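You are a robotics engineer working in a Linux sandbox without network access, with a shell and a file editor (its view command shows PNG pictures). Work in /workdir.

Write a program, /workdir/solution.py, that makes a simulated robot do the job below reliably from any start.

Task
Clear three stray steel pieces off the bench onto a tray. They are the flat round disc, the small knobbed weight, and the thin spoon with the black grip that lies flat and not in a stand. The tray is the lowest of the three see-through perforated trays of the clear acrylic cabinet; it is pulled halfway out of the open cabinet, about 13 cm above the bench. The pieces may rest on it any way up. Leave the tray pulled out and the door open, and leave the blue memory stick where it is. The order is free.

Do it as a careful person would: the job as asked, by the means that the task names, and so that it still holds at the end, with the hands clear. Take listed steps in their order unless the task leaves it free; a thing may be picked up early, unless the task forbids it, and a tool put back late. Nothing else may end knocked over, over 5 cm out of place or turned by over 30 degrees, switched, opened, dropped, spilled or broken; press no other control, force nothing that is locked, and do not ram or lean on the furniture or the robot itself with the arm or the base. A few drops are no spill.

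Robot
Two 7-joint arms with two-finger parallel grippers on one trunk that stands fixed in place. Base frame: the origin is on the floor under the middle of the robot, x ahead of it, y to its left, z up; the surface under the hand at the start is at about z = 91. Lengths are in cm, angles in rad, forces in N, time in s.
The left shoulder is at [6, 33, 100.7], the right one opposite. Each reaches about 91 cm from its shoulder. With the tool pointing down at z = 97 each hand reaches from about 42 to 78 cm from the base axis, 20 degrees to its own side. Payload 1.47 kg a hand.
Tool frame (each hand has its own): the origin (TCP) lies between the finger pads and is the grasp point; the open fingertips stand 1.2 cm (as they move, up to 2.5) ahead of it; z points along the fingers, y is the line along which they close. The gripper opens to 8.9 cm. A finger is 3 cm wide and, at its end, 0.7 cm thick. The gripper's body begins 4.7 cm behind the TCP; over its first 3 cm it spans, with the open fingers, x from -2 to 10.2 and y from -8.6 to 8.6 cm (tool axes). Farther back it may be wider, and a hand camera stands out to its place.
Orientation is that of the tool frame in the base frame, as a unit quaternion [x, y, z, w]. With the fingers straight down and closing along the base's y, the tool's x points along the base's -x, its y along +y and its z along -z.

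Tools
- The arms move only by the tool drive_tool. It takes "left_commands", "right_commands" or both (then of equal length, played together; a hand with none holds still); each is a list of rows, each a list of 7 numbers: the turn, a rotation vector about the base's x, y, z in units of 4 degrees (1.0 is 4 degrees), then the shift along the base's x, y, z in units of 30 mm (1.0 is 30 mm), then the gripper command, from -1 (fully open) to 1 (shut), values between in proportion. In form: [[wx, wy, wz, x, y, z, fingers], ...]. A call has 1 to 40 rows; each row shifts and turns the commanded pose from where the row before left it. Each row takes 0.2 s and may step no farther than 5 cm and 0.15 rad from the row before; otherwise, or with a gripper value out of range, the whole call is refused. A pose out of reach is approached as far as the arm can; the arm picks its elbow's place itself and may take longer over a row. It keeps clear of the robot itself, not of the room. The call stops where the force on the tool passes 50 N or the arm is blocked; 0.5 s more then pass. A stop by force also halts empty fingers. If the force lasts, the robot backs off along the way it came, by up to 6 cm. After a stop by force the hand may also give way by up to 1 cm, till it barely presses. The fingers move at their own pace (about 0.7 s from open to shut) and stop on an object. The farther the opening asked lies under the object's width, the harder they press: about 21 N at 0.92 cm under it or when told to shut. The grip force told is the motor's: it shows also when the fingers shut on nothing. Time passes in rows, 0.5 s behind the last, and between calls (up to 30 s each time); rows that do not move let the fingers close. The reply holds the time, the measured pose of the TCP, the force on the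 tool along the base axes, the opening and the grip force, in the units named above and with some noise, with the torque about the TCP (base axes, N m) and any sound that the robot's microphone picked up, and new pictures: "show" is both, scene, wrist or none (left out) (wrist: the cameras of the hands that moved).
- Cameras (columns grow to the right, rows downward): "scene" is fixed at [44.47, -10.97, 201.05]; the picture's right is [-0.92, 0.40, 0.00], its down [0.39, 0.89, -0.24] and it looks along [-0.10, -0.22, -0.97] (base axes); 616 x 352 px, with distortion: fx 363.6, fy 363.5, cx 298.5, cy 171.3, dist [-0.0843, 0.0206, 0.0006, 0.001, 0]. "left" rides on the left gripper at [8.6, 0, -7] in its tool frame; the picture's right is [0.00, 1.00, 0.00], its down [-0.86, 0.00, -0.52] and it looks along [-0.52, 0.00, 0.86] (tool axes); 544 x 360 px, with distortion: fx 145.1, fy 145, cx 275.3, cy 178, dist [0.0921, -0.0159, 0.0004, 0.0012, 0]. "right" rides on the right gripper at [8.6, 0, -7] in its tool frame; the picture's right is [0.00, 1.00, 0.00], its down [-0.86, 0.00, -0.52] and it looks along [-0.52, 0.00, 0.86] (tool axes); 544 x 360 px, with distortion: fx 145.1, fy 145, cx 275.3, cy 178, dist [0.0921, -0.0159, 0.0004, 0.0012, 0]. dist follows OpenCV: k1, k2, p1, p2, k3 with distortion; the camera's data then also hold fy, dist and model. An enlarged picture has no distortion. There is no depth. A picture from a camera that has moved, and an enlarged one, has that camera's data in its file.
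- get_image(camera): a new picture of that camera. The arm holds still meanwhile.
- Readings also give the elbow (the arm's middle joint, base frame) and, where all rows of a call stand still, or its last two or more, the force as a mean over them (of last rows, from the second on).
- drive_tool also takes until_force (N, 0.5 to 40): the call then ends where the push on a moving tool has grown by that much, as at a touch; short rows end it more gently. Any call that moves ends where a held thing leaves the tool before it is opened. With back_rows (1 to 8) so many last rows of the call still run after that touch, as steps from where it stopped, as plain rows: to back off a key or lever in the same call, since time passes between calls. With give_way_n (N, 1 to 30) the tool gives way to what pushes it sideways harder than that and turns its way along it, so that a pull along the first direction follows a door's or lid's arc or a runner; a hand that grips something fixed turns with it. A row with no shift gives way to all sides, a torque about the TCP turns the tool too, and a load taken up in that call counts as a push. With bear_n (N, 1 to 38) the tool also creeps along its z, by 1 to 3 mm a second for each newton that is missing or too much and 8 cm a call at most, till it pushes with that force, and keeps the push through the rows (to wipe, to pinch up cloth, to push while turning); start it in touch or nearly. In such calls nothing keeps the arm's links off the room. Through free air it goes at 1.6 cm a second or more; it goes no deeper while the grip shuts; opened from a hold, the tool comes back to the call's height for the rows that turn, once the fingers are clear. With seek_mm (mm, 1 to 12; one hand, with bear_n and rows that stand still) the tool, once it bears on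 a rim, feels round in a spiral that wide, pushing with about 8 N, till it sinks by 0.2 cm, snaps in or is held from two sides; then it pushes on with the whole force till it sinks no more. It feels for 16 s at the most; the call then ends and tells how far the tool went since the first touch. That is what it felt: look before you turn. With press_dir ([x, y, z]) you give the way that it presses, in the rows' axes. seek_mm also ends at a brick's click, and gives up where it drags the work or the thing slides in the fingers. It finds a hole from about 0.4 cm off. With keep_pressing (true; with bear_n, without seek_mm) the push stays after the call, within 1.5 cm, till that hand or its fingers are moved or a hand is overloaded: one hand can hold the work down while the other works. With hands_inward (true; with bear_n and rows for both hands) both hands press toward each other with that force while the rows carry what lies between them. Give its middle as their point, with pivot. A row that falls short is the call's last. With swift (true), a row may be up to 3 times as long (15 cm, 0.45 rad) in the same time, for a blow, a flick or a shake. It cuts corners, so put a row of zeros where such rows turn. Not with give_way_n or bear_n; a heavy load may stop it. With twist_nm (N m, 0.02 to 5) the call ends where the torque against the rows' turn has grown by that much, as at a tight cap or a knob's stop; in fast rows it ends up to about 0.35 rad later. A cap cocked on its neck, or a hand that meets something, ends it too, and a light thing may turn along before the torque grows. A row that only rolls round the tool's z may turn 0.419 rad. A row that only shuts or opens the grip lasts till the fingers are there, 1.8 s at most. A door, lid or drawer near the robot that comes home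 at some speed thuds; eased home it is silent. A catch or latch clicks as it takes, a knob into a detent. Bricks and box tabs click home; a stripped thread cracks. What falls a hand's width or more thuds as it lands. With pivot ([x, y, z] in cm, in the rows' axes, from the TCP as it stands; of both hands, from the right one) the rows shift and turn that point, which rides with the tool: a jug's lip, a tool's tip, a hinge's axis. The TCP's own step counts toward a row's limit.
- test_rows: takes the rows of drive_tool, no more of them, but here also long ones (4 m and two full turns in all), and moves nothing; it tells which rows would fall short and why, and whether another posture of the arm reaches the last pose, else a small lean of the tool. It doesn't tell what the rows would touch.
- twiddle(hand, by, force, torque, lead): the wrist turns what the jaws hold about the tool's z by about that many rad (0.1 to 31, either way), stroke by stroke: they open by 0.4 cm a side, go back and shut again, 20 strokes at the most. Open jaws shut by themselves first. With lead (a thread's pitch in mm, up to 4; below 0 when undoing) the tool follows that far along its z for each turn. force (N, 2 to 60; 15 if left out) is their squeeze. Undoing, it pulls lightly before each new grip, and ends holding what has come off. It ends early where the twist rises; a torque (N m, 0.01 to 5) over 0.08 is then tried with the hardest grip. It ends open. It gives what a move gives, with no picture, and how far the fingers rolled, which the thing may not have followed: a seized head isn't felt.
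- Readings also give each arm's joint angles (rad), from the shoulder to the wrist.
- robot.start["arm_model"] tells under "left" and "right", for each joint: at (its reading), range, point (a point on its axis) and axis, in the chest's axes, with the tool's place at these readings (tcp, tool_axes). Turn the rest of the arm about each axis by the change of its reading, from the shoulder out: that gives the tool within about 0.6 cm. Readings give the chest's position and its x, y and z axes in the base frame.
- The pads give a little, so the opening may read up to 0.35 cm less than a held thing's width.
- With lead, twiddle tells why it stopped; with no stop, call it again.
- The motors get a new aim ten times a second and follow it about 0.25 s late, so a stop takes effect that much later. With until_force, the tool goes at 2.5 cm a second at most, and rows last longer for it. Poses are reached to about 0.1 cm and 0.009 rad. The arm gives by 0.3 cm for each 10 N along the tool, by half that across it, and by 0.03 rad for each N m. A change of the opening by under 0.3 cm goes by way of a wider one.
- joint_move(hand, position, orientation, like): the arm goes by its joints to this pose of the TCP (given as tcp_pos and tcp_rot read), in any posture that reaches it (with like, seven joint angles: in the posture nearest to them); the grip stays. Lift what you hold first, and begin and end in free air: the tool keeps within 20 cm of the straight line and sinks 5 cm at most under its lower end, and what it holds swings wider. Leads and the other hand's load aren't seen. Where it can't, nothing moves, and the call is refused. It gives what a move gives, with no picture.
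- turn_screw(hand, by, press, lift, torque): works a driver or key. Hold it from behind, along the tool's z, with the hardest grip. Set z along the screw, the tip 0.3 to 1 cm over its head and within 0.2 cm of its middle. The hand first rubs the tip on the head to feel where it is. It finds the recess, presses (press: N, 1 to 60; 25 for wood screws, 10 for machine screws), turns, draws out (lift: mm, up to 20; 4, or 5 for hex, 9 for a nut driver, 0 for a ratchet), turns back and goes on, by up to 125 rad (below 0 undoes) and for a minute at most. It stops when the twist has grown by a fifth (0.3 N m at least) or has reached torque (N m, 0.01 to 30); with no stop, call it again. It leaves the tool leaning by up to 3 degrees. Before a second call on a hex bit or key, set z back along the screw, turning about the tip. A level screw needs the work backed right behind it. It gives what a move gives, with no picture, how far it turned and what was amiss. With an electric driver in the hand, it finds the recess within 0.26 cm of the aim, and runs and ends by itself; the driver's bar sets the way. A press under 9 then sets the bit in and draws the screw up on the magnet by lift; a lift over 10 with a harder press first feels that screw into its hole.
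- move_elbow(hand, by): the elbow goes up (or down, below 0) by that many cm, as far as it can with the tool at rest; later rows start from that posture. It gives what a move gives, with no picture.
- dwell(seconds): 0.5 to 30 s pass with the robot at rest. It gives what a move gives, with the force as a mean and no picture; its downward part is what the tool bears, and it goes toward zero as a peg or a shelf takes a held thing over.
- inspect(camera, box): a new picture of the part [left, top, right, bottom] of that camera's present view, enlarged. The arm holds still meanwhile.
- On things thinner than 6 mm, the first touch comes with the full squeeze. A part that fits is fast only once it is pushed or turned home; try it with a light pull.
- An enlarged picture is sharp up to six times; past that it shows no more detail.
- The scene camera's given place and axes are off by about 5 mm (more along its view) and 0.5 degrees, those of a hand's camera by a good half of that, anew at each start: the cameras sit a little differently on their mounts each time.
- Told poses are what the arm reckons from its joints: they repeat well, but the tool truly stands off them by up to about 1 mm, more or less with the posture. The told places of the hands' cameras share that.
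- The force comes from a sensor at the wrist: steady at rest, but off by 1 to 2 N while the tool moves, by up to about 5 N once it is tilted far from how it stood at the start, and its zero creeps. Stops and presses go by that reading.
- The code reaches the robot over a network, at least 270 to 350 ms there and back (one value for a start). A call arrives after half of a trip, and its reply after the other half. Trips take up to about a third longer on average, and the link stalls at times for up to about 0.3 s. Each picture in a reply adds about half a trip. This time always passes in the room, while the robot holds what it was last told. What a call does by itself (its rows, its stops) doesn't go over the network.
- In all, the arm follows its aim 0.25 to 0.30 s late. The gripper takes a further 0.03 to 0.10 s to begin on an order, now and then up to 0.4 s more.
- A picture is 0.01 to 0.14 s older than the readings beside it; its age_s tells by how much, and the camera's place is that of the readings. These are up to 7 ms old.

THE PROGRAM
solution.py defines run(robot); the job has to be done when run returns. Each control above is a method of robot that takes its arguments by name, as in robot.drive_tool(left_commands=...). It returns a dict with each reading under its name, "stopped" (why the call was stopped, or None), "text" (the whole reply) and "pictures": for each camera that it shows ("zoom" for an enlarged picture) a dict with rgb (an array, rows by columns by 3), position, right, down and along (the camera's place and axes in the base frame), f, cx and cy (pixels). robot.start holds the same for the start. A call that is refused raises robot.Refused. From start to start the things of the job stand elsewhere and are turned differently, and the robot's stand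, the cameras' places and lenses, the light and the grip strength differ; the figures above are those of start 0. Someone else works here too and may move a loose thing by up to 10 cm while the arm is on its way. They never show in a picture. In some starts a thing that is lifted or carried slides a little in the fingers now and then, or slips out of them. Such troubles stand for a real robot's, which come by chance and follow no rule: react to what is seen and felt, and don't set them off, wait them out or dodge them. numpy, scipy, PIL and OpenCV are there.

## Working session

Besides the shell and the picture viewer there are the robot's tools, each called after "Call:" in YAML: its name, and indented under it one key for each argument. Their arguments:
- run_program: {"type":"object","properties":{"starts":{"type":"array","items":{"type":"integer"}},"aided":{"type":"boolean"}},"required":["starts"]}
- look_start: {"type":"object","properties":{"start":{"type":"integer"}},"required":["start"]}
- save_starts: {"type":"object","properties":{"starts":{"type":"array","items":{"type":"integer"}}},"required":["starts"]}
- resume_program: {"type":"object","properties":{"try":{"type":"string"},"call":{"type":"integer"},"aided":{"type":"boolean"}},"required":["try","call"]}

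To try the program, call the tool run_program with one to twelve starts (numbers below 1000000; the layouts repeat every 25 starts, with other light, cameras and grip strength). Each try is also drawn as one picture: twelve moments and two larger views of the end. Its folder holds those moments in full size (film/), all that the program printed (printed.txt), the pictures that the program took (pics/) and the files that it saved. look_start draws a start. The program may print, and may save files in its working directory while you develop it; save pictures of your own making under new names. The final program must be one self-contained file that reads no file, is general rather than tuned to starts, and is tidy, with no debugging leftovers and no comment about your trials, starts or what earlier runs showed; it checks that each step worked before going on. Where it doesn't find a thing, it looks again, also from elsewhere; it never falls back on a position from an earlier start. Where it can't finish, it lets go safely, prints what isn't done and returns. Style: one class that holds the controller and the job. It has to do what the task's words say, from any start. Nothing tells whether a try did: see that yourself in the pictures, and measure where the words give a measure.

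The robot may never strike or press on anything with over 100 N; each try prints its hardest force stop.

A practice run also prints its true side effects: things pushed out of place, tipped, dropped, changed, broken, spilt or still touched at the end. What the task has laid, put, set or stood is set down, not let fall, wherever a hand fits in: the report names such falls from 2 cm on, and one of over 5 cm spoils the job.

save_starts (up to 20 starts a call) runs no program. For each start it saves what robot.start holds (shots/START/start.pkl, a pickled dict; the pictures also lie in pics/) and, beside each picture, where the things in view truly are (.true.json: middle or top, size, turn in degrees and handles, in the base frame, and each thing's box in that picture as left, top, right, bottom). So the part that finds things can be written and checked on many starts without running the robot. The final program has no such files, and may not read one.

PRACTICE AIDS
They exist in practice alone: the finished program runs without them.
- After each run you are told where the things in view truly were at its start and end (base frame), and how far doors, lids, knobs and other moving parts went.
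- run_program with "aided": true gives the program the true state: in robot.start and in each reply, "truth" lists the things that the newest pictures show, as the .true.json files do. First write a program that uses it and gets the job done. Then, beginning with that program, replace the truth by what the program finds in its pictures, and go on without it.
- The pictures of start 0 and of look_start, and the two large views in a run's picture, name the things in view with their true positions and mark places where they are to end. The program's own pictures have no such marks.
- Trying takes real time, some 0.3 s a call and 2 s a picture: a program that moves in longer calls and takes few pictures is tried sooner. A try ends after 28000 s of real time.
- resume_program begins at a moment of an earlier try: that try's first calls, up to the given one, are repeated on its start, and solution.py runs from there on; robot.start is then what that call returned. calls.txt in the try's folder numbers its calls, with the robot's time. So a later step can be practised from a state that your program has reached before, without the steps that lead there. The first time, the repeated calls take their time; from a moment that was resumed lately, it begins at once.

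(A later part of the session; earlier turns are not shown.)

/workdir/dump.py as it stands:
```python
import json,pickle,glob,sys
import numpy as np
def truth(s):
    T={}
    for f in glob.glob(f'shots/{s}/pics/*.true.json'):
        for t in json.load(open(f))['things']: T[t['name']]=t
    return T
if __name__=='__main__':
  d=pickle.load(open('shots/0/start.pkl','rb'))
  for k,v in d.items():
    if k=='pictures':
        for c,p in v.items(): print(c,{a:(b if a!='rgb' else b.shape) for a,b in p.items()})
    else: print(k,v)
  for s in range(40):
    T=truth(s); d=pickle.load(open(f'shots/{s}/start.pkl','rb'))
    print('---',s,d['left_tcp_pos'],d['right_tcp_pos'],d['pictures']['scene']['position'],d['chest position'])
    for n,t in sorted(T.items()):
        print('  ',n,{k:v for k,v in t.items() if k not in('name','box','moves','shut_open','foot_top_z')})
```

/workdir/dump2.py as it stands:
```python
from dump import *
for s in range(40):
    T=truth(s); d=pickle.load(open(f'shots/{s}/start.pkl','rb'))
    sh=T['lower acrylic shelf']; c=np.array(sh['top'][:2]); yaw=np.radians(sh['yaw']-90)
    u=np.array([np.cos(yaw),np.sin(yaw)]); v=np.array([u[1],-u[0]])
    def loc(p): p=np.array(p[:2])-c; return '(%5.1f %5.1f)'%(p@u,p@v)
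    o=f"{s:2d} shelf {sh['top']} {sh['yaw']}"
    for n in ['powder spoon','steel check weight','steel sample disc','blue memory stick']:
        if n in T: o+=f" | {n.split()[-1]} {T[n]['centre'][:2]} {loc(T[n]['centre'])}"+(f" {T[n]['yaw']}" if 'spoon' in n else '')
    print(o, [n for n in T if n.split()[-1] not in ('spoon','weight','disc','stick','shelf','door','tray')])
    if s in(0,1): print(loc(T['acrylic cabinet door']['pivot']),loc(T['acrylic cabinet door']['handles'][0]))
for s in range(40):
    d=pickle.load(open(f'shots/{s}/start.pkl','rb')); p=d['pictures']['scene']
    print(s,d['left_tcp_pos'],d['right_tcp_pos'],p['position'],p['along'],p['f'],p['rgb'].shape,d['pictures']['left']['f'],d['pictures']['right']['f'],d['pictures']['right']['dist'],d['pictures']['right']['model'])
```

View /workdir/runs/003_start1/film.png

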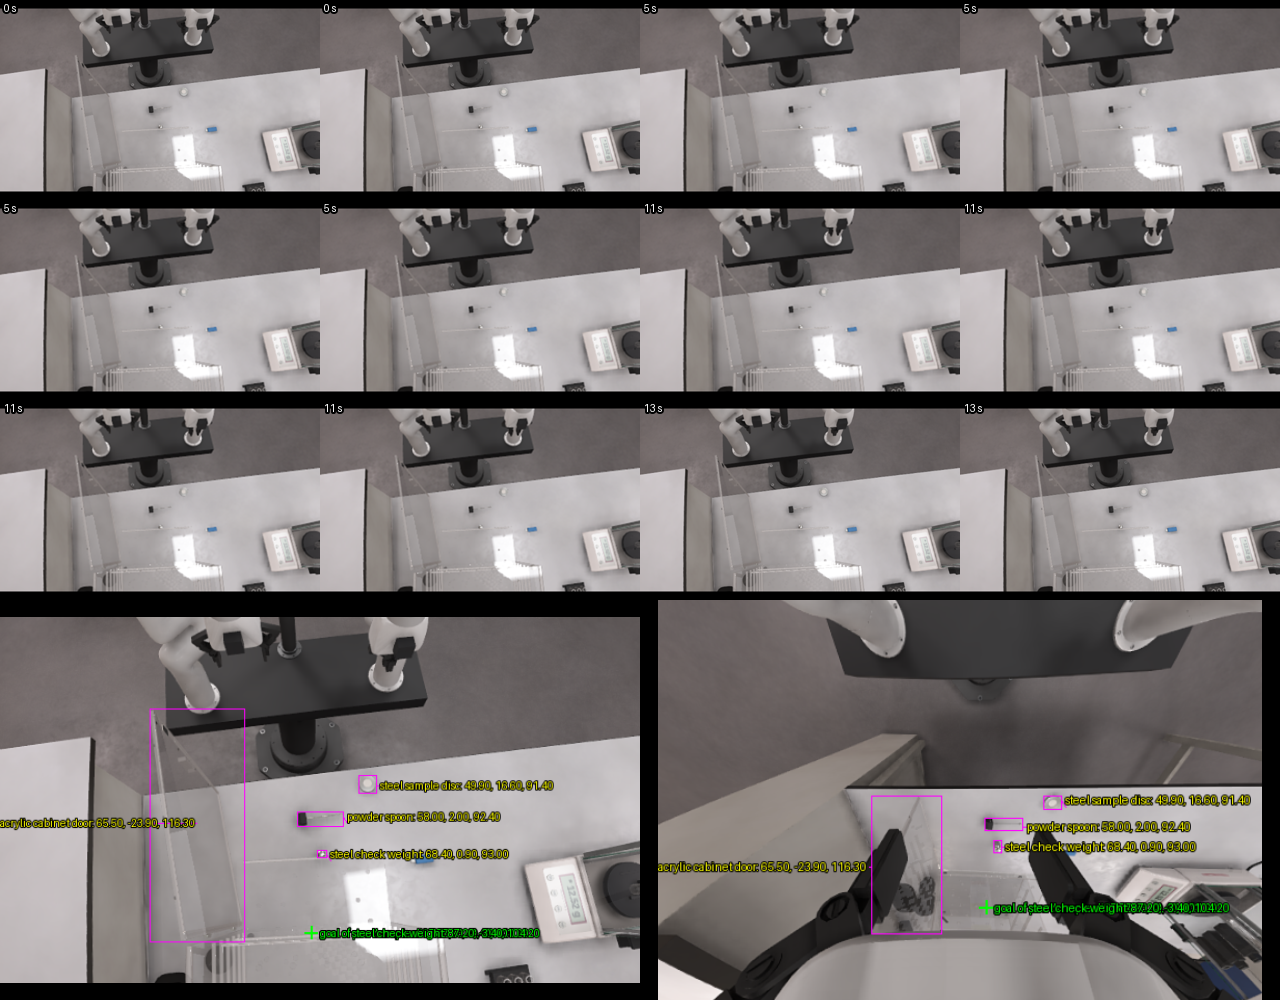

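```bash
cd /workdir; cat > mont.py <<'E'
import sys
from PIL import Image, ImageDraw
def mont(files,out,cols=3,scale=1,label=True):
    ims=[Image.open(f).convert('RGB') if isinstance(f,str) else Image.fromarray(f).convert('RGB') for f in files]
    ims=[i.resize((int(i.width*scale),int(i.height*scale)),Image.LANCZOS) for i in ims]
    w=max(i.width for i in ims);h=max(i.height for i in ims)
    W=Image.new('RGB',(w*cols,h*((len(ims)+cols-1)//cols)))
    for k,i in enumerate(ims):
        if label and isinstance(files[k],str): ImageDraw.Draw(i).text((2,2),files[k].replace('runs/','').replace('pics/',''),fill=(255,0,0))
        W.paste(i,(w*(k%cols),h*(k//cols)))
    W.save(out)
if __name__=='__main__':
    mont(sys.argv[4:],sys.argv[1],int(sys.argv[2]),float(sys.argv[3]))
E
python3 mont.py /tmp/a.png 3 1 runs/003_start1/pics/00[4-9]_zoom.png runs/003_start1/pics/01*.png
```

```text
(no output)
```

View /tmp/a.png

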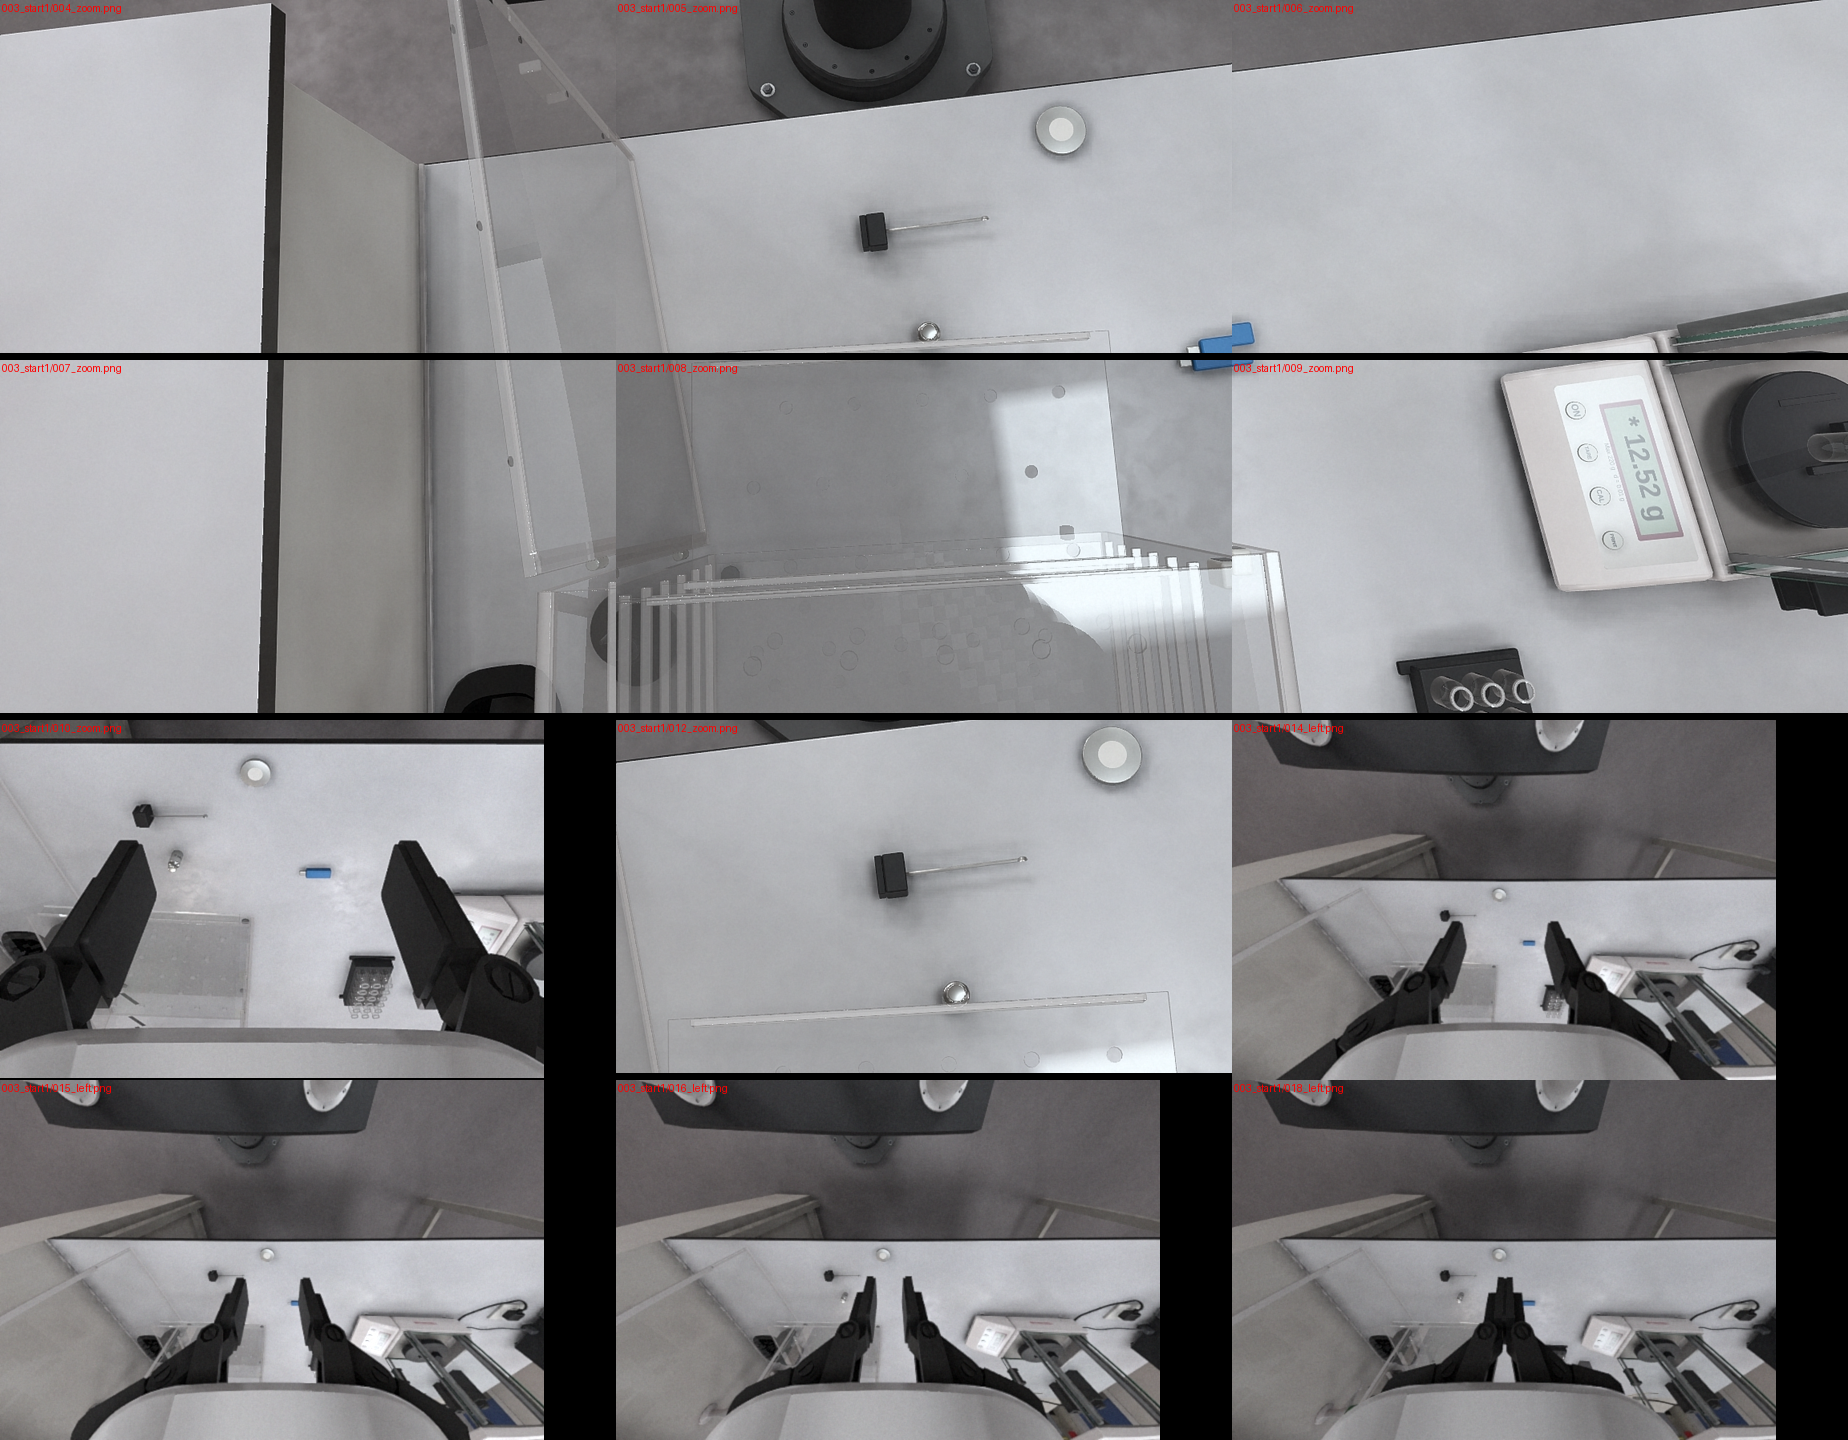

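```bash
cd /workdir; cat > solution.py <<'E'
import pickle, numpy as np
def run(robot):
    out=[]
    W,H=616,352
    for j in range(3):
        for i in range(3):
            x0=i*(W-216)//2; y0=j*(H-124)//2
            r=robot.inspect(camera='scene',box=[x0,y0,x0+216,y0+124])
            out.append(r['pictures']['zoom'])
    pickle.dump(dict(start=robot.start,tiles=out),open('tiles.pkl','wb'))
E
```

```text
(no output)
```

Call:
run_program:
  starts: [0,1,2,3,4,5,6,7,8,9,10,11]
  aided: true

```text
start 0: the program ran to its end; ended at 4 s after 9 calls; force stops 0; side effects: none; picture: runs/004_start0/film.png
truly, at the start (base frame, cm): powder spoon middle [35.4, -39.6, 92.4], turned 46.0 degrees; lower acrylic shelf top [52.2, -64.1, 104.2], turned -139.0 degrees; steel sample disc middle [53.2, -13.2, 91.4], turned 144.0 degrees; steel check weight middle [47.3, -45.9, 93.0], turned -137.0 degrees; acrylic cabinet door middle [22.3, -63.2, 116.3], turned to 100.0 degrees (shut 0.0, open 100.0); lower acrylic tray middle [51.7, -63.5, 103.9], slid to 17.0 (shut 0.0, open 17.0); top acrylic tray middle [62.8, -76.3, 127.9], slid to 0.0 (shut 0.0, open 17.0)
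truly, at the end (base frame, cm): powder spoon middle [35.4, -39.6, 92.4], turned 46.0 degrees; lower acrylic shelf top [52.2, -64.1, 104.2], turned -139.0 degrees; steel sample disc middle [53.2, -13.2, 91.4], turned 144.0 degrees; steel check weight middle [47.3, -45.9, 93.0], turned -137.0 degrees; acrylic cabinet door middle [22.3, -63.2, 116.3], turned to 100.0 degrees (shut 0.0, open 100.0); lower acrylic tray middle [51.7, -63.5, 103.9], slid to 17.0 (shut 0.0, open 17.0); top acrylic tray middle [62.8, -76.3, 127.9], slid to 0.0 (shut 0.0, open 17.0)
truly, parts that move: acrylic cabinet door turns from 0 (shut) to 100 (open) degrees: 100 at the start, 100 to 100 on the way, 100 at the end; lower acrylic tray slides from 0 (shut) to 170 (open) mm: 170 at the start, 170 to 170 on the way, 170 at the end; top acrylic tray slides from 0 (shut) to 170 (open) mm: 0 at the start, 0 to 0 on the way, 0 at the end

start 1: the program ran to its end; ended at 5 s after 9 calls; force stops 0; side effects: none; picture: runs/004_start1/film.png
truly, at the start (base frame, cm): powder spoon middle [58.0, 2.0, 92.4], turned 91.0 degrees; lower acrylic shelf top [87.2, -3.4, 104.2], turned -94.0 degrees; steel sample disc middle [49.9, 16.6, 91.4], turned 96.0 degrees; steel check weight middle [68.4, 0.9, 93.0], turned -132.0 degrees; acrylic cabinet door middle [65.5, -23.9, 116.3], turned to 100.0 degrees (shut 0.0, open 100.0)
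truly, at the end (base frame, cm): powder spoon middle [58.0, 2.0, 92.4], turned 91.0 degrees; lower acrylic shelf top [87.2, -3.4, 104.2], turned -94.0 degrees; steel sample disc middle [49.9, 16.6, 91.4], turned 96.0 degrees; steel check weight middle [68.4, 0.9, 93.0], turned -132.0 degrees; acrylic cabinet door middle [65.5, -23.9, 116.3], turned to 100.0 degrees (shut 0.0, open 100.0)
truly, parts that move: acrylic cabinet door turns from 0 (shut) to 100 (open) degrees: 100 at the start, 100 to 100 on the way, 100 at the end

start 2: the program ran to its end; ended at 5 s after 9 calls; force stops 0; side effects: none; picture: runs/004_start2/film.png
truly, at the start (base frame, cm): powder spoon middle [53.0, -3.0, 92.4], turned 91.0 degrees; lower acrylic shelf top [82.2, -8.4, 104.2], turned -94.0 degrees; steel sample disc middle [50.7, 10.0, 91.4], turned 53.0 degrees; steel check weight middle [66.4, 2.9, 93.0], turned 102.0 degrees; acrylic cabinet door middle [60.5, -28.9, 116.3], turned to 100.0 degrees (shut 0.0, open 100.0)
truly, at the end (base frame, cm): powder spoon middle [53.0, -3.0, 92.4], turned 91.0 degrees; lower acrylic shelf top [82.2, -8.4, 104.2], turned -94.0 degrees; steel sample disc middle [50.7, 10.0, 91.4], turned 53.0 degrees; steel check weight middle [66.4, 2.9, 93.0], turned 102.0 degrees; acrylic cabinet door middle [60.5, -28.9, 116.3], turned to 100.0 degrees (shut 0.0, open 100.0)
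truly, parts that move: acrylic cabinet door turns from 0 (shut) to 100 (open) degrees: 100 at the start, 100 to 100 on the way, 100 at the end

start 3: the program ran to its end; ended at 5 s after 9 calls; force stops 0; side effects: none; picture: runs/004_start3/film.png
truly, at the start (base frame, cm): powder spoon middle [35.3, -46.7, 92.4], turned 46.0 degrees; lower acrylic shelf top [52.2, -71.2, 104.2], turned -139.0 degrees; steel sample disc middle [73.3, -23.9, 91.4], turned -179.0 degrees; steel check weight middle [62.2, -47.1, 93.0], turned 1.0 degrees; acrylic cabinet door middle [22.3, -70.3, 116.3], turned to 100.0 degrees (shut 0.0, open 100.0); lower acrylic tray middle [51.7, -70.6, 103.9], slid to 17.0 (shut 0.0, open 17.0)
truly, at the end (base frame, cm): powder spoon middle [35.3, -46.7, 92.4], turned 46.0 degrees; lower acrylic shelf top [52.2, -71.2, 104.2], turned -139.0 degrees; steel sample disc middle [73.3, -23.9, 91.4], turned -179.0 degrees; steel check weight middle [62.2, -47.1, 93.0], turned 1.0 degrees; acrylic cabinet door middle [22.3, -70.3, 116.3], turned to 100.0 degrees (shut 0.0, open 100.0); lower acrylic tray middle [51.7, -70.6, 103.9], slid to 17.0 (shut 0.0, open 17.0)
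truly, parts that move: acrylic cabinet door turns from 0 (shut) to 100 (open) degrees: 100 at the start, 100 to 100 on the way, 100 at the end; lower acrylic tray slides from 0 (shut) to 170 (open) mm: 170 at the start, 170 to 170 on the way, 170 at the end

start 4: the program ran to its end; ended at 5 s after 9 calls; force stops 0; side effects: none; picture: runs/004_start4/film.png
truly, at the start (base frame, cm): powder spoon middle [58.0, 2.0, 92.4], turned 91.0 degrees; lower acrylic shelf top [87.2, -3.4, 104.2], turned -94.0 degrees; steel sample disc middle [58.0, 26.6, 91.4], turned -139.0 degrees; steel check weight middle [68.8, 4.8, 93.0], turned -73.0 degrees; acrylic cabinet door middle [65.5, -23.9, 116.3], turned to 100.0 degrees (shut 0.0, open 100.0)
truly, at the end (base frame, cm): powder spoon middle [58.0, 2.0, 92.4], turned 91.0 degrees; lower acrylic shelf top [87.2, -3.4, 104.2], turned -94.0 degrees; steel sample disc middle [58.0, 26.6, 91.4], turned -139.0 degrees; steel check weight middle [68.8, 4.8, 93.0], turned -73.0 degrees; acrylic cabinet door middle [65.5, -23.9, 116.3], turned to 100.0 degrees (shut 0.0, open 100.0)
truly, parts that move: acrylic cabinet door turns from 0 (shut) to 100 (open) degrees: 100 at the start, 100 to 100 on the way, 100 at the end

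start 5: the program ran to its end; ended at 5 s after 9 calls; force stops 0; side effects: none; picture: runs/004_start5/film.png
truly, at the start (base frame, cm): powder spoon middle [58.0, 2.0, 92.4], turned 91.0 degrees; lower acrylic shelf top [87.2, -3.4, 104.2], turned -94.0 degrees; steel sample disc middle [64.7, 36.1, 91.4], turned -148.0 degrees; steel check weight middle [53.2, 25.8, 93.0], turned 111.0 degrees; acrylic cabinet door middle [65.5, -23.9, 116.3], turned to 100.0 degrees (shut 0.0, open 100.0)
truly, at the end (base frame, cm): powder spoon middle [58.0, 2.0, 92.4], turned 91.0 degrees; lower acrylic shelf top [87.2, -3.4, 104.2], turned -94.0 degrees; steel sample disc middle [64.7, 36.1, 91.4], turned -148.0 degrees; steel check weight middle [53.2, 25.8, 93.0], turned 111.0 degrees; acrylic cabinet door middle [65.5, -23.9, 116.3], turned to 100.0 degrees (shut 0.0, open 100.0)
truly, parts that move: acrylic cabinet door turns from 0 (shut) to 100 (open) degrees: 100 at the start, 100 to 100 on the way, 100 at the end

start 6: the program ran to its end; ended at 4 s after 9 calls; force stops 0; side effects: none; picture: runs/004_start6/film.png
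truly, at the start (base frame, cm): powder spoon middle [58.0, -3.0, 92.4], turned 91.0 degrees; lower acrylic shelf top [87.2, -8.4, 104.2], turned -94.0 degrees; steel sample disc middle [69.6, 15.1, 91.4], turned -20.0 degrees; steel check weight middle [73.4, -2.3, 93.0], turned 173.0 degrees; acrylic cabinet door middle [65.5, -28.9, 116.3], turned to 100.0 degrees (shut 0.0, open 100.0)
truly, at the end (base frame, cm): powder spoon middle [58.0, -3.0, 92.4], turned 91.0 degrees; lower acrylic shelf top [87.2, -8.4, 104.2], turned -94.0 degrees; steel sample disc middle [69.6, 15.1, 91.4], turned -20.0 degrees; steel check weight middle [73.4, -2.3, 93.0], turned 173.0 degrees; acrylic cabinet door middle [65.5, -28.9, 116.3], turned to 100.0 degrees (shut 0.0, open 100.0)
truly, parts that move: acrylic cabinet door turns from 0 (shut) to 100 (open) degrees: 100 at the start, 100 to 100 on the way, 100 at the end

start 7: the program ran to its end; ended at 5 s after 9 calls; force stops 0; side effects: none; picture: runs/004_start7/film.png
truly, at the start (base frame, cm): powder spoon middle [58.0, 2.0, 92.4], turned 91.0 degrees; lower acrylic shelf top [87.2, -3.4, 104.2], turned -94.0 degrees; steel sample disc middle [65.6, 32.1, 91.4], turned 156.0 degrees; steel check weight middle [49.6, 31.7, 93.0], turned 13.0 degrees; acrylic cabinet door middle [65.5, -23.9, 116.3], turned to 100.0 degrees (shut 0.0, open 100.0)
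truly, at the end (base frame, cm): powder spoon middle [58.0, 2.0, 92.4], turned 91.0 degrees; lower acrylic shelf top [87.2, -3.4, 104.2], turned -94.0 degrees; steel sample disc middle [65.6, 32.1, 91.4], turned 156.0 degrees; steel check weight middle [49.6, 31.7, 93.0], turned 13.0 degrees; acrylic cabinet door middle [65.5, -23.9, 116.3], turned to 100.0 degrees (shut 0.0, open 100.0)
truly, parts that move: acrylic cabinet door turns from 0 (shut) to 100 (open) degrees: 100 at the start, 100 to 100 on the way, 100 at the end

start 8: the program ran to its end; ended at 6 s after 9 calls; force stops 0; side effects: none; picture: runs/004_start8/film.png
truly, at the start (base frame, cm): powder spoon middle [53.0, -3.0, 92.4], turned 91.0 degrees; lower acrylic shelf top [82.2, -8.4, 104.2], turned -94.0 degrees; steel sample disc middle [61.2, 13.4, 91.4], turned 106.0 degrees; steel check weight middle [44.3, 23.0, 93.0], turned -4.0 degrees; acrylic cabinet door middle [60.5, -28.9, 116.3], turned to 100.0 degrees (shut 0.0, open 100.0)
truly, at the end (base frame, cm): powder spoon middle [53.0, -3.0, 92.4], turned 91.0 degrees; lower acrylic shelf top [82.2, -8.4, 104.2], turned -94.0 degrees; steel sample disc middle [61.2, 13.4, 91.4], turned 106.0 degrees; steel check weight middle [44.3, 23.0, 93.0], turned -4.0 degrees; acrylic cabinet door middle [60.5, -28.9, 116.3], turned to 100.0 degrees (shut 0.0, open 100.0)
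truly, parts that move: acrylic cabinet door turns from 0 (shut) to 100 (open) degrees: 100 at the start, 100 to 100 on the way, 100 at the end

start 9: the program ran to its end; ended at 4 s after 9 calls; force stops 0; side effects: none; picture: runs/004_start9/film.png
truly, at the start (base frame, cm): powder spoon middle [38.0, -13.0, 92.4], turned 91.0 degrees; lower acrylic shelf top [67.2, -18.4, 104.2], turned -94.0 degrees; steel sample disc middle [53.0, 3.9, 91.4], turned 106.0 degrees; steel check weight middle [36.7, 14.1, 93.0], turned -149.0 degrees; acrylic cabinet door middle [45.5, -38.9, 116.3], turned to 100.0 degrees (shut 0.0, open 100.0); blue memory stick middle [53.0, 12.8, 91.5], turned -90.0 degrees; lower acrylic tray middle [66.4, -18.4, 103.9], slid to 17.0 (shut 0.0, open 17.0)
truly, at the end (base frame, cm): powder spoon middle [38.0, -13.0, 92.4], turned 91.0 degrees; lower acrylic shelf top [67.2, -18.4, 104.2], turned -94.0 degrees; steel sample disc middle [53.0, 3.9, 91.4], turned 106.0 degrees; steel check weight middle [36.7, 14.1, 93.0], turned -149.0 degrees; acrylic cabinet door middle [45.5, -38.9, 116.3], turned to 100.0 degrees (shut 0.0, open 100.0); blue memory stick middle [53.0, 12.8, 91.5], turned -90.0 degrees; lower acrylic tray middle [66.4, -18.4, 103.9], slid to 17.0 (shut 0.0, open 17.0)
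truly, parts that move: acrylic cabinet door turns from 0 (shut) to 100 (open) degrees: 100 at the start, 100 to 100 on the way, 100 at the end; lower acrylic tray slides from 0 (shut) to 170 (open) mm: 170 at the start, 170 to 170 on the way, 170 at the end

start 10: the program ran to its end; ended at 5 s after 9 calls; force stops 0; side effects: none; picture: runs/004_start10/film.png
truly, at the start (base frame, cm): powder spoon middle [33.0, -18.0, 92.4], turned 91.0 degrees; lower acrylic shelf top [62.2, -23.4, 104.2], turned -94.0 degrees; steel sample disc middle [51.5, 0.0, 91.4], turned 112.0 degrees; steel check weight middle [22.8, 16.5, 93.0], turned -128.0 degrees; acrylic cabinet door middle [40.5, -43.9, 116.3], turned to 100.0 degrees (shut 0.0, open 100.0); blue memory stick middle [48.0, 7.8, 91.5], turned -90.0 degrees
truly, at the end (base frame, cm): powder spoon middle [33.0, -18.0, 92.4], turned 91.0 degrees; lower acrylic shelf top [62.2, -23.4, 104.2], turned -94.0 degrees; steel sample disc middle [51.5, 0.0, 91.4], turned 112.0 degrees; steel check weight middle [22.8, 16.5, 93.0], turned -128.0 degrees; acrylic cabinet door middle [40.5, -43.9, 116.3], turned to 100.0 degrees (shut 0.0, open 100.0); blue memory stick middle [48.0, 7.8, 91.5], turned -90.0 degrees
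truly, parts that move: acrylic cabinet door turns from 0 (shut) to 100 (open) degrees: 100 at the start, 100 to 100 on the way, 100 at the end

start 11: the program ran to its end; ended at 5 s after 9 calls; force stops 0; side effects: none; picture: runs/004_start11/film.png
truly, at the start (base frame, cm): powder spoon middle [43.0, -18.0, 92.4], turned 91.0 degrees; lower acrylic shelf top [72.2, -23.4, 104.2], turned -94.0 degrees; steel sample disc middle [60.0, -2.8, 91.4], turned -168.0 degrees; steel check weight middle [49.6, -2.2, 93.0], turned 41.0 degrees; acrylic cabinet door middle [50.5, -43.9, 116.3], turned to 100.0 degrees (shut 0.0, open 100.0); blue memory stick middle [58.0, 7.8, 91.5], turned -90.0 degrees
truly, at the end (base frame, cm): powder spoon middle [43.0, -18.0, 92.4], turned 91.0 degrees; lower acrylic shelf top [72.2, -23.4, 104.2], turned -94.0 degrees; steel sample disc middle [60.0, -2.8, 91.4], turned -168.0 degrees; steel check weight middle [49.6, -2.2, 93.0], turned 41.0 degrees; acrylic cabinet door middle [50.5, -43.9, 116.3], turned to 100.0 degrees (shut 0.0, open 100.0); blue memory stick middle [58.0, 7.8, 91.5], turned -90.0 degrees
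truly, parts that move: acrylic cabinet door turns from 0 (shut) to 100 (open) degrees: 100 at the start, 100 to 100 on the way, 100 at the end
```

```bash
df -h /workdir; free -g
```

```text
Filesystem      Size  Used Avail Use% Mounted on
/dev/vda        252G  1.7G   80G   2% /
               total        used        free      shared  buff/cache   available
Mem:               3           0           3           0           0           3
Swap:              0           0           0
```

Call:
run_program:
  starts: [13,14,15,16,17,18,19,20,21,22,24,31]
  aided: true

```text
start 13: the program ran to its end; ended at 4 s after 9 calls; force stops 0; side effects: none; picture: runs/005_start13/film.png
truly, at the start (base frame, cm): powder spoon middle [58.0, -8.0, 92.4], turned 91.0 degrees; lower acrylic shelf top [87.2, -13.4, 104.2], turned -94.0 degrees; steel sample disc middle [59.2, 21.8, 91.4], turned -88.0 degrees; steel check weight middle [49.5, -2.5, 93.0], turned 146.0 degrees; acrylic cabinet door middle [65.5, -33.9, 116.3], turned to 100.0 degrees (shut 0.0, open 100.0)
truly, at the end (base frame, cm): powder spoon middle [58.0, -8.0, 92.4], turned 91.0 degrees; lower acrylic shelf top [87.2, -13.4, 104.2], turned -94.0 degrees; steel sample disc middle [59.2, 21.8, 91.4], turned -88.0 degrees; steel check weight middle [49.5, -2.5, 93.0], turned 146.0 degrees; acrylic cabinet door middle [65.5, -33.9, 116.3], turned to 100.0 degrees (shut 0.0, open 100.0)
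truly, parts that move: acrylic cabinet door turns from 0 (shut) to 100 (open) degrees: 100 at the start, 100 to 100 on the way, 100 at the end

start 14: the program ran to its end; ended at 5 s after 9 calls; force stops 0; side effects: none; picture: runs/005_start14/film.png
truly, at the start (base frame, cm): powder spoon middle [43.0, -18.0, 92.4], turned 91.0 degrees; lower acrylic shelf top [72.2, -23.4, 104.2], turned -94.0 degrees; steel sample disc middle [67.7, 1.0, 91.4], turned 4.0 degrees; steel check weight middle [54.3, -19.9, 93.0], turned 92.0 degrees; blue memory stick middle [58.0, 7.8, 91.5], turned -90.0 degrees; acrylic cabinet door middle [50.5, -43.9, 116.3], turned to 100.0 degrees (shut 0.0, open 100.0); lower acrylic tray middle [71.4, -23.4, 103.9], slid to 17.0 (shut 0.0, open 17.0)
truly, at the end (base frame, cm): powder spoon middle [43.0, -18.0, 92.4], turned 91.0 degrees; lower acrylic shelf top [72.2, -23.4, 104.2], turned -94.0 degrees; steel sample disc middle [67.7, 1.0, 91.4], turned 4.0 degrees; steel check weight middle [54.3, -19.9, 93.0], turned 92.0 degrees; blue memory stick middle [58.0, 7.8, 91.5], turned -90.0 degrees; acrylic cabinet door middle [50.5, -43.9, 116.3], turned to 100.0 degrees (shut 0.0, open 100.0); lower acrylic tray middle [71.4, -23.4, 103.9], slid to 17.0 (shut 0.0, open 17.0)
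truly, parts that move: acrylic cabinet door turns from 0 (shut) to 100 (open) degrees: 100 at the start, 100 to 100 on the way, 100 at the end; lower acrylic tray slides from 0 (shut) to 170 (open) mm: 170 at the start, 170 to 170 on the way, 170 at the end

start 15: the program ran to its end; ended at 4 s after 9 calls; force stops 0; side effects: none; picture: runs/005_start15/film.png
truly, at the start (base frame, cm): powder spoon middle [71.4, 3.6, 92.4], turned 136.0 degrees; lower acrylic shelf top [95.9, 20.4, 104.2], turned -49.0 degrees; steel sample disc middle [70.3, 41.9, 91.4], turned 44.0 degrees; steel check weight middle [73.1, 27.0, 93.0], turned -29.0 degrees
truly, at the end (base frame, cm): powder spoon middle [71.4, 3.6, 92.4], turned 136.0 degrees; lower acrylic shelf top [95.9, 20.4, 104.2], turned -49.0 degrees; steel sample disc middle [70.3, 41.9, 91.4], turned 44.0 degrees; steel check weight middle [73.1, 27.0, 93.0], turned -29.0 degrees

start 16: the program ran to its end; ended at 5 s after 9 calls; force stops 0; side effects: none; picture: runs/005_start16/film.png
truly, at the start (base frame, cm): powder spoon middle [58.0, 2.0, 92.4], turned 91.0 degrees; lower acrylic shelf top [87.2, -3.4, 104.2], turned -94.0 degrees; steel sample disc middle [66.1, 18.2, 91.4], turned 46.0 degrees; steel check weight middle [51.3, 10.7, 93.0], turned -110.0 degrees; acrylic cabinet door middle [65.5, -23.9, 116.3], turned to 100.0 degrees (shut 0.0, open 100.0)
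truly, at the end (base frame, cm): powder spoon middle [58.0, 2.0, 92.4], turned 91.0 degrees; lower acrylic shelf top [87.2, -3.4, 104.2], turned -94.0 degrees; steel sample disc middle [66.1, 18.2, 91.4], turned 46.0 degrees; steel check weight middle [51.3, 10.7, 93.0], turned -110.0 degrees; acrylic cabinet door middle [65.5, -23.9, 116.3], turned to 100.0 degrees (shut 0.0, open 100.0)
truly, parts that move: acrylic cabinet door turns from 0 (shut) to 100 (open) degrees: 100 at the start, 100 to 100 on the way, 100 at the end

start 17: the program ran to its end; ended at 4 s after 9 calls; force stops 0; side effects: none; picture: runs/005_start17/film.png
truly, at the start (base frame, cm): powder spoon middle [38.9, -36.1, 92.4], turned 46.0 degrees; lower acrylic shelf top [55.8, -60.6, 104.2], turned -139.0 degrees; steel sample disc middle [71.6, 2.4, 91.4], turned 136.0 degrees; steel check weight middle [60.0, -3.9, 93.0], turned -130.0 degrees; acrylic cabinet door middle [25.9, -59.7, 116.3], turned to 100.0 degrees (shut 0.0, open 100.0)
truly, at the end (base frame, cm): powder spoon middle [38.9, -36.1, 92.4], turned 46.0 degrees; lower acrylic shelf top [55.8, -60.6, 104.2], turned -139.0 degrees; steel sample disc middle [71.6, 2.4, 91.4], turned 136.0 degrees; steel check weight middle [60.0, -3.9, 93.0], turned -130.0 degrees; acrylic cabinet door middle [25.9, -59.7, 116.3], turned to 100.0 degrees (shut 0.0, open 100.0)
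truly, parts that move: acrylic cabinet door turns from 0 (shut) to 100 (open) degrees: 100 at the start, 100 to 100 on the way, 100 at the end

start 18: the program ran to its end; ended at 5 s after 9 calls; force stops 0; side effects: none; picture: runs/005_start18/film.png
truly, at the start (base frame, cm): powder spoon middle [38.0, -13.0, 92.4], turned 91.0 degrees; lower acrylic shelf top [67.2, -18.4, 104.2], turned -94.0 degrees; steel sample disc middle [29.0, 22.2, 91.4], turned -176.0 degrees; steel check weight middle [60.8, 3.4, 93.0], turned 83.0 degrees; acrylic cabinet door middle [45.5, -38.9, 116.3], turned to 100.0 degrees (shut 0.0, open 100.0); lower acrylic tray middle [66.4, -18.4, 103.9], slid to 17.0 (shut 0.0, open 17.0); blue memory stick middle [53.0, 12.8, 91.5], turned -90.0 degrees
truly, at the end (base frame, cm): powder spoon middle [38.0, -13.0, 92.4], turned 91.0 degrees; lower acrylic shelf top [67.2, -18.4, 104.2], turned -94.0 degrees; steel sample disc middle [29.0, 22.2, 91.4], turned -176.0 degrees; steel check weight middle [60.8, 3.4, 93.0], turned 83.0 degrees; acrylic cabinet door middle [45.5, -38.9, 116.3], turned to 100.0 degrees (shut 0.0, open 100.0); lower acrylic tray middle [66.4, -18.4, 103.9], slid to 17.0 (shut 0.0, open 17.0); blue memory stick middle [53.0, 12.8, 91.5], turned -90.0 degrees
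truly, parts that move: acrylic cabinet door turns from 0 (shut) to 100 (open) degrees: 100 at the start, 100 to 100 on the way, 100 at the end; lower acrylic tray slides from 0 (shut) to 170 (open) mm: 170 at the start, 170 to 170 on the way, 170 at the end

start 19: the program ran to its end; ended at 4 s after 9 calls; force stops 0; side effects: none; picture: runs/005_start19/film.png
truly, at the start (base frame, cm): powder spoon middle [58.0, -3.0, 92.4], turned 91.0 degrees; lower acrylic shelf top [87.2, -8.4, 104.2], turned -94.0 degrees; steel sample disc middle [50.2, 5.1, 91.4], turned 84.0 degrees; steel check weight middle [71.0, 31.2, 93.0], turned -114.0 degrees; acrylic cabinet door middle [65.5, -28.9, 116.3], turned to 100.0 degrees (shut 0.0, open 100.0)
truly, at the end (base frame, cm): powder spoon middle [58.0, -3.0, 92.4], turned 91.0 degrees; lower acrylic shelf top [87.2, -8.4, 104.2], turned -94.0 degrees; steel sample disc middle [50.2, 5.1, 91.4], turned 84.0 degrees; steel check weight middle [71.0, 31.2, 93.0], turned -114.0 degrees; acrylic cabinet door middle [65.5, -28.9, 116.3], turned to 100.0 degrees (shut 0.0, open 100.0)
truly, parts that move: acrylic cabinet door turns from 0 (shut) to 100 (open) degrees: 100 at the start, 100 to 100 on the way, 100 at the end

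start 20: the program ran to its end; ended at 5 s after 9 calls; force stops 0; side effects: none; picture: runs/005_start20/film.png
truly, at the start (base frame, cm): powder spoon middle [58.0, -3.0, 92.4], turned 91.0 degrees; lower acrylic shelf top [87.2, -8.4, 104.2], turned -94.0 degrees; steel sample disc middle [47.8, 22.0, 91.4], turned -57.0 degrees; steel check weight middle [72.6, 13.8, 93.0], turned -84.0 degrees; acrylic cabinet door middle [65.5, -28.9, 116.3], turned to 100.0 degrees (shut 0.0, open 100.0)
truly, at the end (base frame, cm): powder spoon middle [58.0, -3.0, 92.4], turned 91.0 degrees; lower acrylic shelf top [87.2, -8.4, 104.2], turned -94.0 degrees; steel sample disc middle [47.8, 22.0, 91.4], turned -57.0 degrees; steel check weight middle [72.6, 13.8, 93.0], turned -84.0 degrees; acrylic cabinet door middle [65.5, -28.9, 116.3], turned to 100.0 degrees (shut 0.0, open 100.0)
truly, parts that move: acrylic cabinet door turns from 0 (shut) to 100 (open) degrees: 100 at the start, 100 to 100 on the way, 100 at the end

start 21: the program ran to its end; ended at 5 s after 9 calls; force stops 0; side effects: none; picture: runs/005_start21/film.png
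truly, at the start (base frame, cm): powder spoon middle [38.9, -36.1, 92.4], turned 46.0 degrees; lower acrylic shelf top [55.8, -60.6, 104.2], turned -139.0 degrees; steel sample disc middle [79.3, -27.2, 91.4], turned 175.0 degrees; steel check weight middle [56.4, -42.3, 93.0], turned 137.0 degrees; acrylic cabinet door middle [25.9, -59.7, 116.3], turned to 100.0 degrees (shut 0.0, open 100.0)
truly, at the end (base frame, cm): powder spoon middle [38.9, -36.1, 92.4], turned 46.0 degrees; lower acrylic shelf top [55.8, -60.6, 104.2], turned -139.0 degrees; steel sample disc middle [79.3, -27.2, 91.4], turned 175.0 degrees; steel check weight middle [56.4, -42.3, 93.0], turned 137.0 degrees; acrylic cabinet door middle [25.9, -59.7, 116.3], turned to 100.0 degrees (shut 0.0, open 100.0)
truly, parts that move: acrylic cabinet door turns from 0 (shut) to 100 (open) degrees: 100 at the start, 100 to 100 on the way, 100 at the end

start 22: the program ran to its end; ended at 4 s after 9 calls; force stops 0; side effects: none; picture: runs/005_start22/film.png
truly, at the start (base frame, cm): powder spoon middle [58.0, -3.0, 92.4], turned 91.0 degrees; lower acrylic shelf top [87.2, -8.4, 104.2], turned -94.0 degrees; steel sample disc middle [51.3, 20.7, 91.4], turned 28.0 degrees; steel check weight middle [66.9, -4.8, 93.0], turned -151.0 degrees; acrylic cabinet door middle [65.5, -28.9, 116.3], turned to 100.0 degrees (shut 0.0, open 100.0)
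truly, at the end (base frame, cm): powder spoon middle [58.0, -3.0, 92.4], turned 91.0 degrees; lower acrylic shelf top [87.2, -8.4, 104.2], turned -94.0 degrees; steel sample disc middle [51.3, 20.7, 91.4], turned 28.0 degrees; steel check weight middle [66.9, -4.8, 93.0], turned -151.0 degrees; acrylic cabinet door middle [65.5, -28.9, 116.3], turned to 100.0 degrees (shut 0.0, open 100.0)
truly, parts that move: acrylic cabinet door turns from 0 (shut) to 100 (open) degrees: 100 at the start, 100 to 100 on the way, 100 at the end

start 24: the program ran to its end; ended at 4 s after 9 calls; force stops 0; side effects: none; picture: runs/005_start24/film.png
truly, at the start (base frame, cm): powder spoon middle [35.4, -39.6, 92.4], turned 46.0 degrees; lower acrylic shelf top [52.2, -64.1, 104.2], turned -139.0 degrees; steel sample disc middle [77.9, -23.6, 91.4], turned -171.0 degrees; steel check weight middle [41.9, -39.0, 93.0], turned -143.0 degrees; acrylic cabinet door middle [22.3, -63.2, 116.3], turned to 100.0 degrees (shut 0.0, open 100.0); lower acrylic tray middle [51.7, -63.5, 103.9], slid to 17.0 (shut 0.0, open 17.0)
truly, at the end (base frame, cm): powder spoon middle [35.4, -39.6, 92.4], turned 46.0 degrees; lower acrylic shelf top [52.2, -64.1, 104.2], turned -139.0 degrees; steel sample disc middle [77.9, -23.6, 91.4], turned -171.0 degrees; steel check weight middle [41.9, -39.0, 93.0], turned -143.0 degrees; acrylic cabinet door middle [22.3, -63.2, 116.3], turned to 100.0 degrees (shut 0.0, open 100.0); lower acrylic tray middle [51.7, -63.5, 103.9], slid to 17.0 (shut 0.0, open 17.0)
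truly, parts that move: acrylic cabinet door turns from 0 (shut) to 100 (open) degrees: 100 at the start, 100 to 100 on the way, 100 at the end; lower acrylic tray slides from 0 (shut) to 170 (open) mm: 170 at the start, 170 to 170 on the way, 170 at the end

start 31: the program ran to its end; ended at 5 s after 9 calls; force stops 0; side effects: none; picture: runs/005_start31/film.png
truly, at the start (base frame, cm): powder spoon middle [58.0, -3.0, 92.4], turned 91.0 degrees; lower acrylic shelf top [87.2, -8.4, 104.2], turned -94.0 degrees; steel sample disc middle [69.6, 15.1, 91.4], turned -20.0 degrees; steel check weight middle [73.4, -2.3, 93.0], turned 173.0 degrees; acrylic cabinet door middle [65.5, -28.9, 116.3], turned to 100.0 degrees (shut 0.0, open 100.0)
truly, at the end (base frame, cm): powder spoon middle [58.0, -3.0, 92.4], turned 91.0 degrees; lower acrylic shelf top [87.2, -8.4, 104.2], turned -94.0 degrees; steel sample disc middle [69.6, 15.1, 91.4], turned -20.0 degrees; steel check weight middle [73.4, -2.3, 93.0], turned 173.0 degrees; acrylic cabinet door middle [65.5, -28.9, 116.3], turned to 100.0 degrees (shut 0.0, open 100.0)
truly, parts that move: acrylic cabinet door turns from 0 (shut) to 100 (open) degrees: 100 at the start, 100 to 100 on the way, 100 at the end
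```

```bash
cd /workdir; mkdir -p dev; mv dump.py dump2.py mont.py dev/; cat > dev/common.py <<'E'
import sys,pickle,glob,json,os
import numpy as np, cv2
sys.path.insert(0,'/workdir/dev'); os.chdir('/workdir')
from dump import truth
from mont import mont
def true_frame(s):
    sh=truth(s%25)['lower acrylic shelf']; yaw=np.radians(sh['yaw']-90)
    u=np.array([np.cos(yaw),np.sin(yaw),0]); v=np.array([u[1],-u[0],0])
    return np.array([*sh['top'][:2],0]),u,v
def proj(p,P):
    d=np.asarray(P,float)-p['position']; z=d@np.array(p['along']); x=d@np.array(p['right'])/z; y=d@np.array(p['down'])/z
    if 'dist' in p:
        k1,k2,p1,p2,k3=p['dist']; r=x*x+y*y; g=1+r*(k1+r*(k2+r*k3))
        x,y=x*g+2*p1*x*y+p2*(r+2*x*x),y*g+p1*(r+2*y*y)+2*p2*x*y
    return np.stack([p['cx']+p['f']*x,p['cy']+p.get('fy',p['f'])*y],-1)
def loadpic(f):
    p={k:(np.array(v) if isinstance(v,list) else v) for k,v in json.load(open(f[:-4]+'.json')).items()}
    p['rgb']=cv2.imread(f)[:,:,::-1].copy(); return p
def tilesets():
    for f in sorted(glob.glob('runs/00[45]_start*/tiles.pkl'),key=lambda f:int(f.split('start')[1].split('/')[0])):
        yield int(f.split('start')[1].split('/')[0]),pickle.load(open(f,'rb'))
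def ortho(tiles,P):
    out=np.zeros(P.shape,np.uint8)
    for t in tiles:
        q=proj(t,P).astype(np.float32); h,w=t['rgb'].shape[:2]
        m=(q[...,0]>0)&(q[...,0]<w-1)&(q[...,1]>0)&(q[...,1]<h-1)
        out[m]=cv2.remap(t['rgb'],q,None,cv2.INTER_LINEAR)[m]
    return out
E
cat > dev/o1.py <<'E'
from common import *
ims=[];E={z:[] for z in (104.2,91.5)}
for s,d in tilesets():
    c,u,v=true_frame(s)
    for z in E:
        U,V=np.meshgrid(np.arange(-35,55,.1),np.arange(-45,95,.1),indexing='ij')
        P=c+U[...,None]*u+V[...,None]*v+[0,0,z]
        o=ortho(d['tiles'],P)
        g=np.log(o.mean(2).astype(np.float32)+10)
        e=np.abs(cv2.GaussianBlur(g,(0,0),1)-cv2.GaussianBlur(g,(0,0),3)).clip(0,.03)
        e[o.max(2)==0]=np.nan
        E[z].append(e.astype(np.float16))
for z in E:
    m=np.nan_to_num(np.nanmean(np.array(E[z],np.float32),0))
    im=cv2.cvtColor((m/.02*255).clip(0,255).astype(np.uint8),cv2.COLOR_GRAY2BGR)
    for a in range(-30,55,10): cv2.putText(im,str(a),(0,(a+35)*10),0,.4,(0,0,255)); cv2.line(im,(0,(a+35)*10),(30,(a+35)*10),(0,0,255))
    for a in range(-40,95,10): cv2.putText(im,str(a),((a+45)*10,12),0,.4,(0,0,255)); cv2.line(im,((a+45)*10,0),((a+45)*10,30),(0,0,255))
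    cv2.imwrite(f'/tmp/e{int(z)}.png',im)
E
python3 dev/o1.py 2>&1 | tail -3
```

```text
/workdir/dev/o1.py:14: RuntimeWarning: Mean of empty slice
  m=np.nan_to_num(np.nanmean(np.array(E[z],np.float32),0))
```

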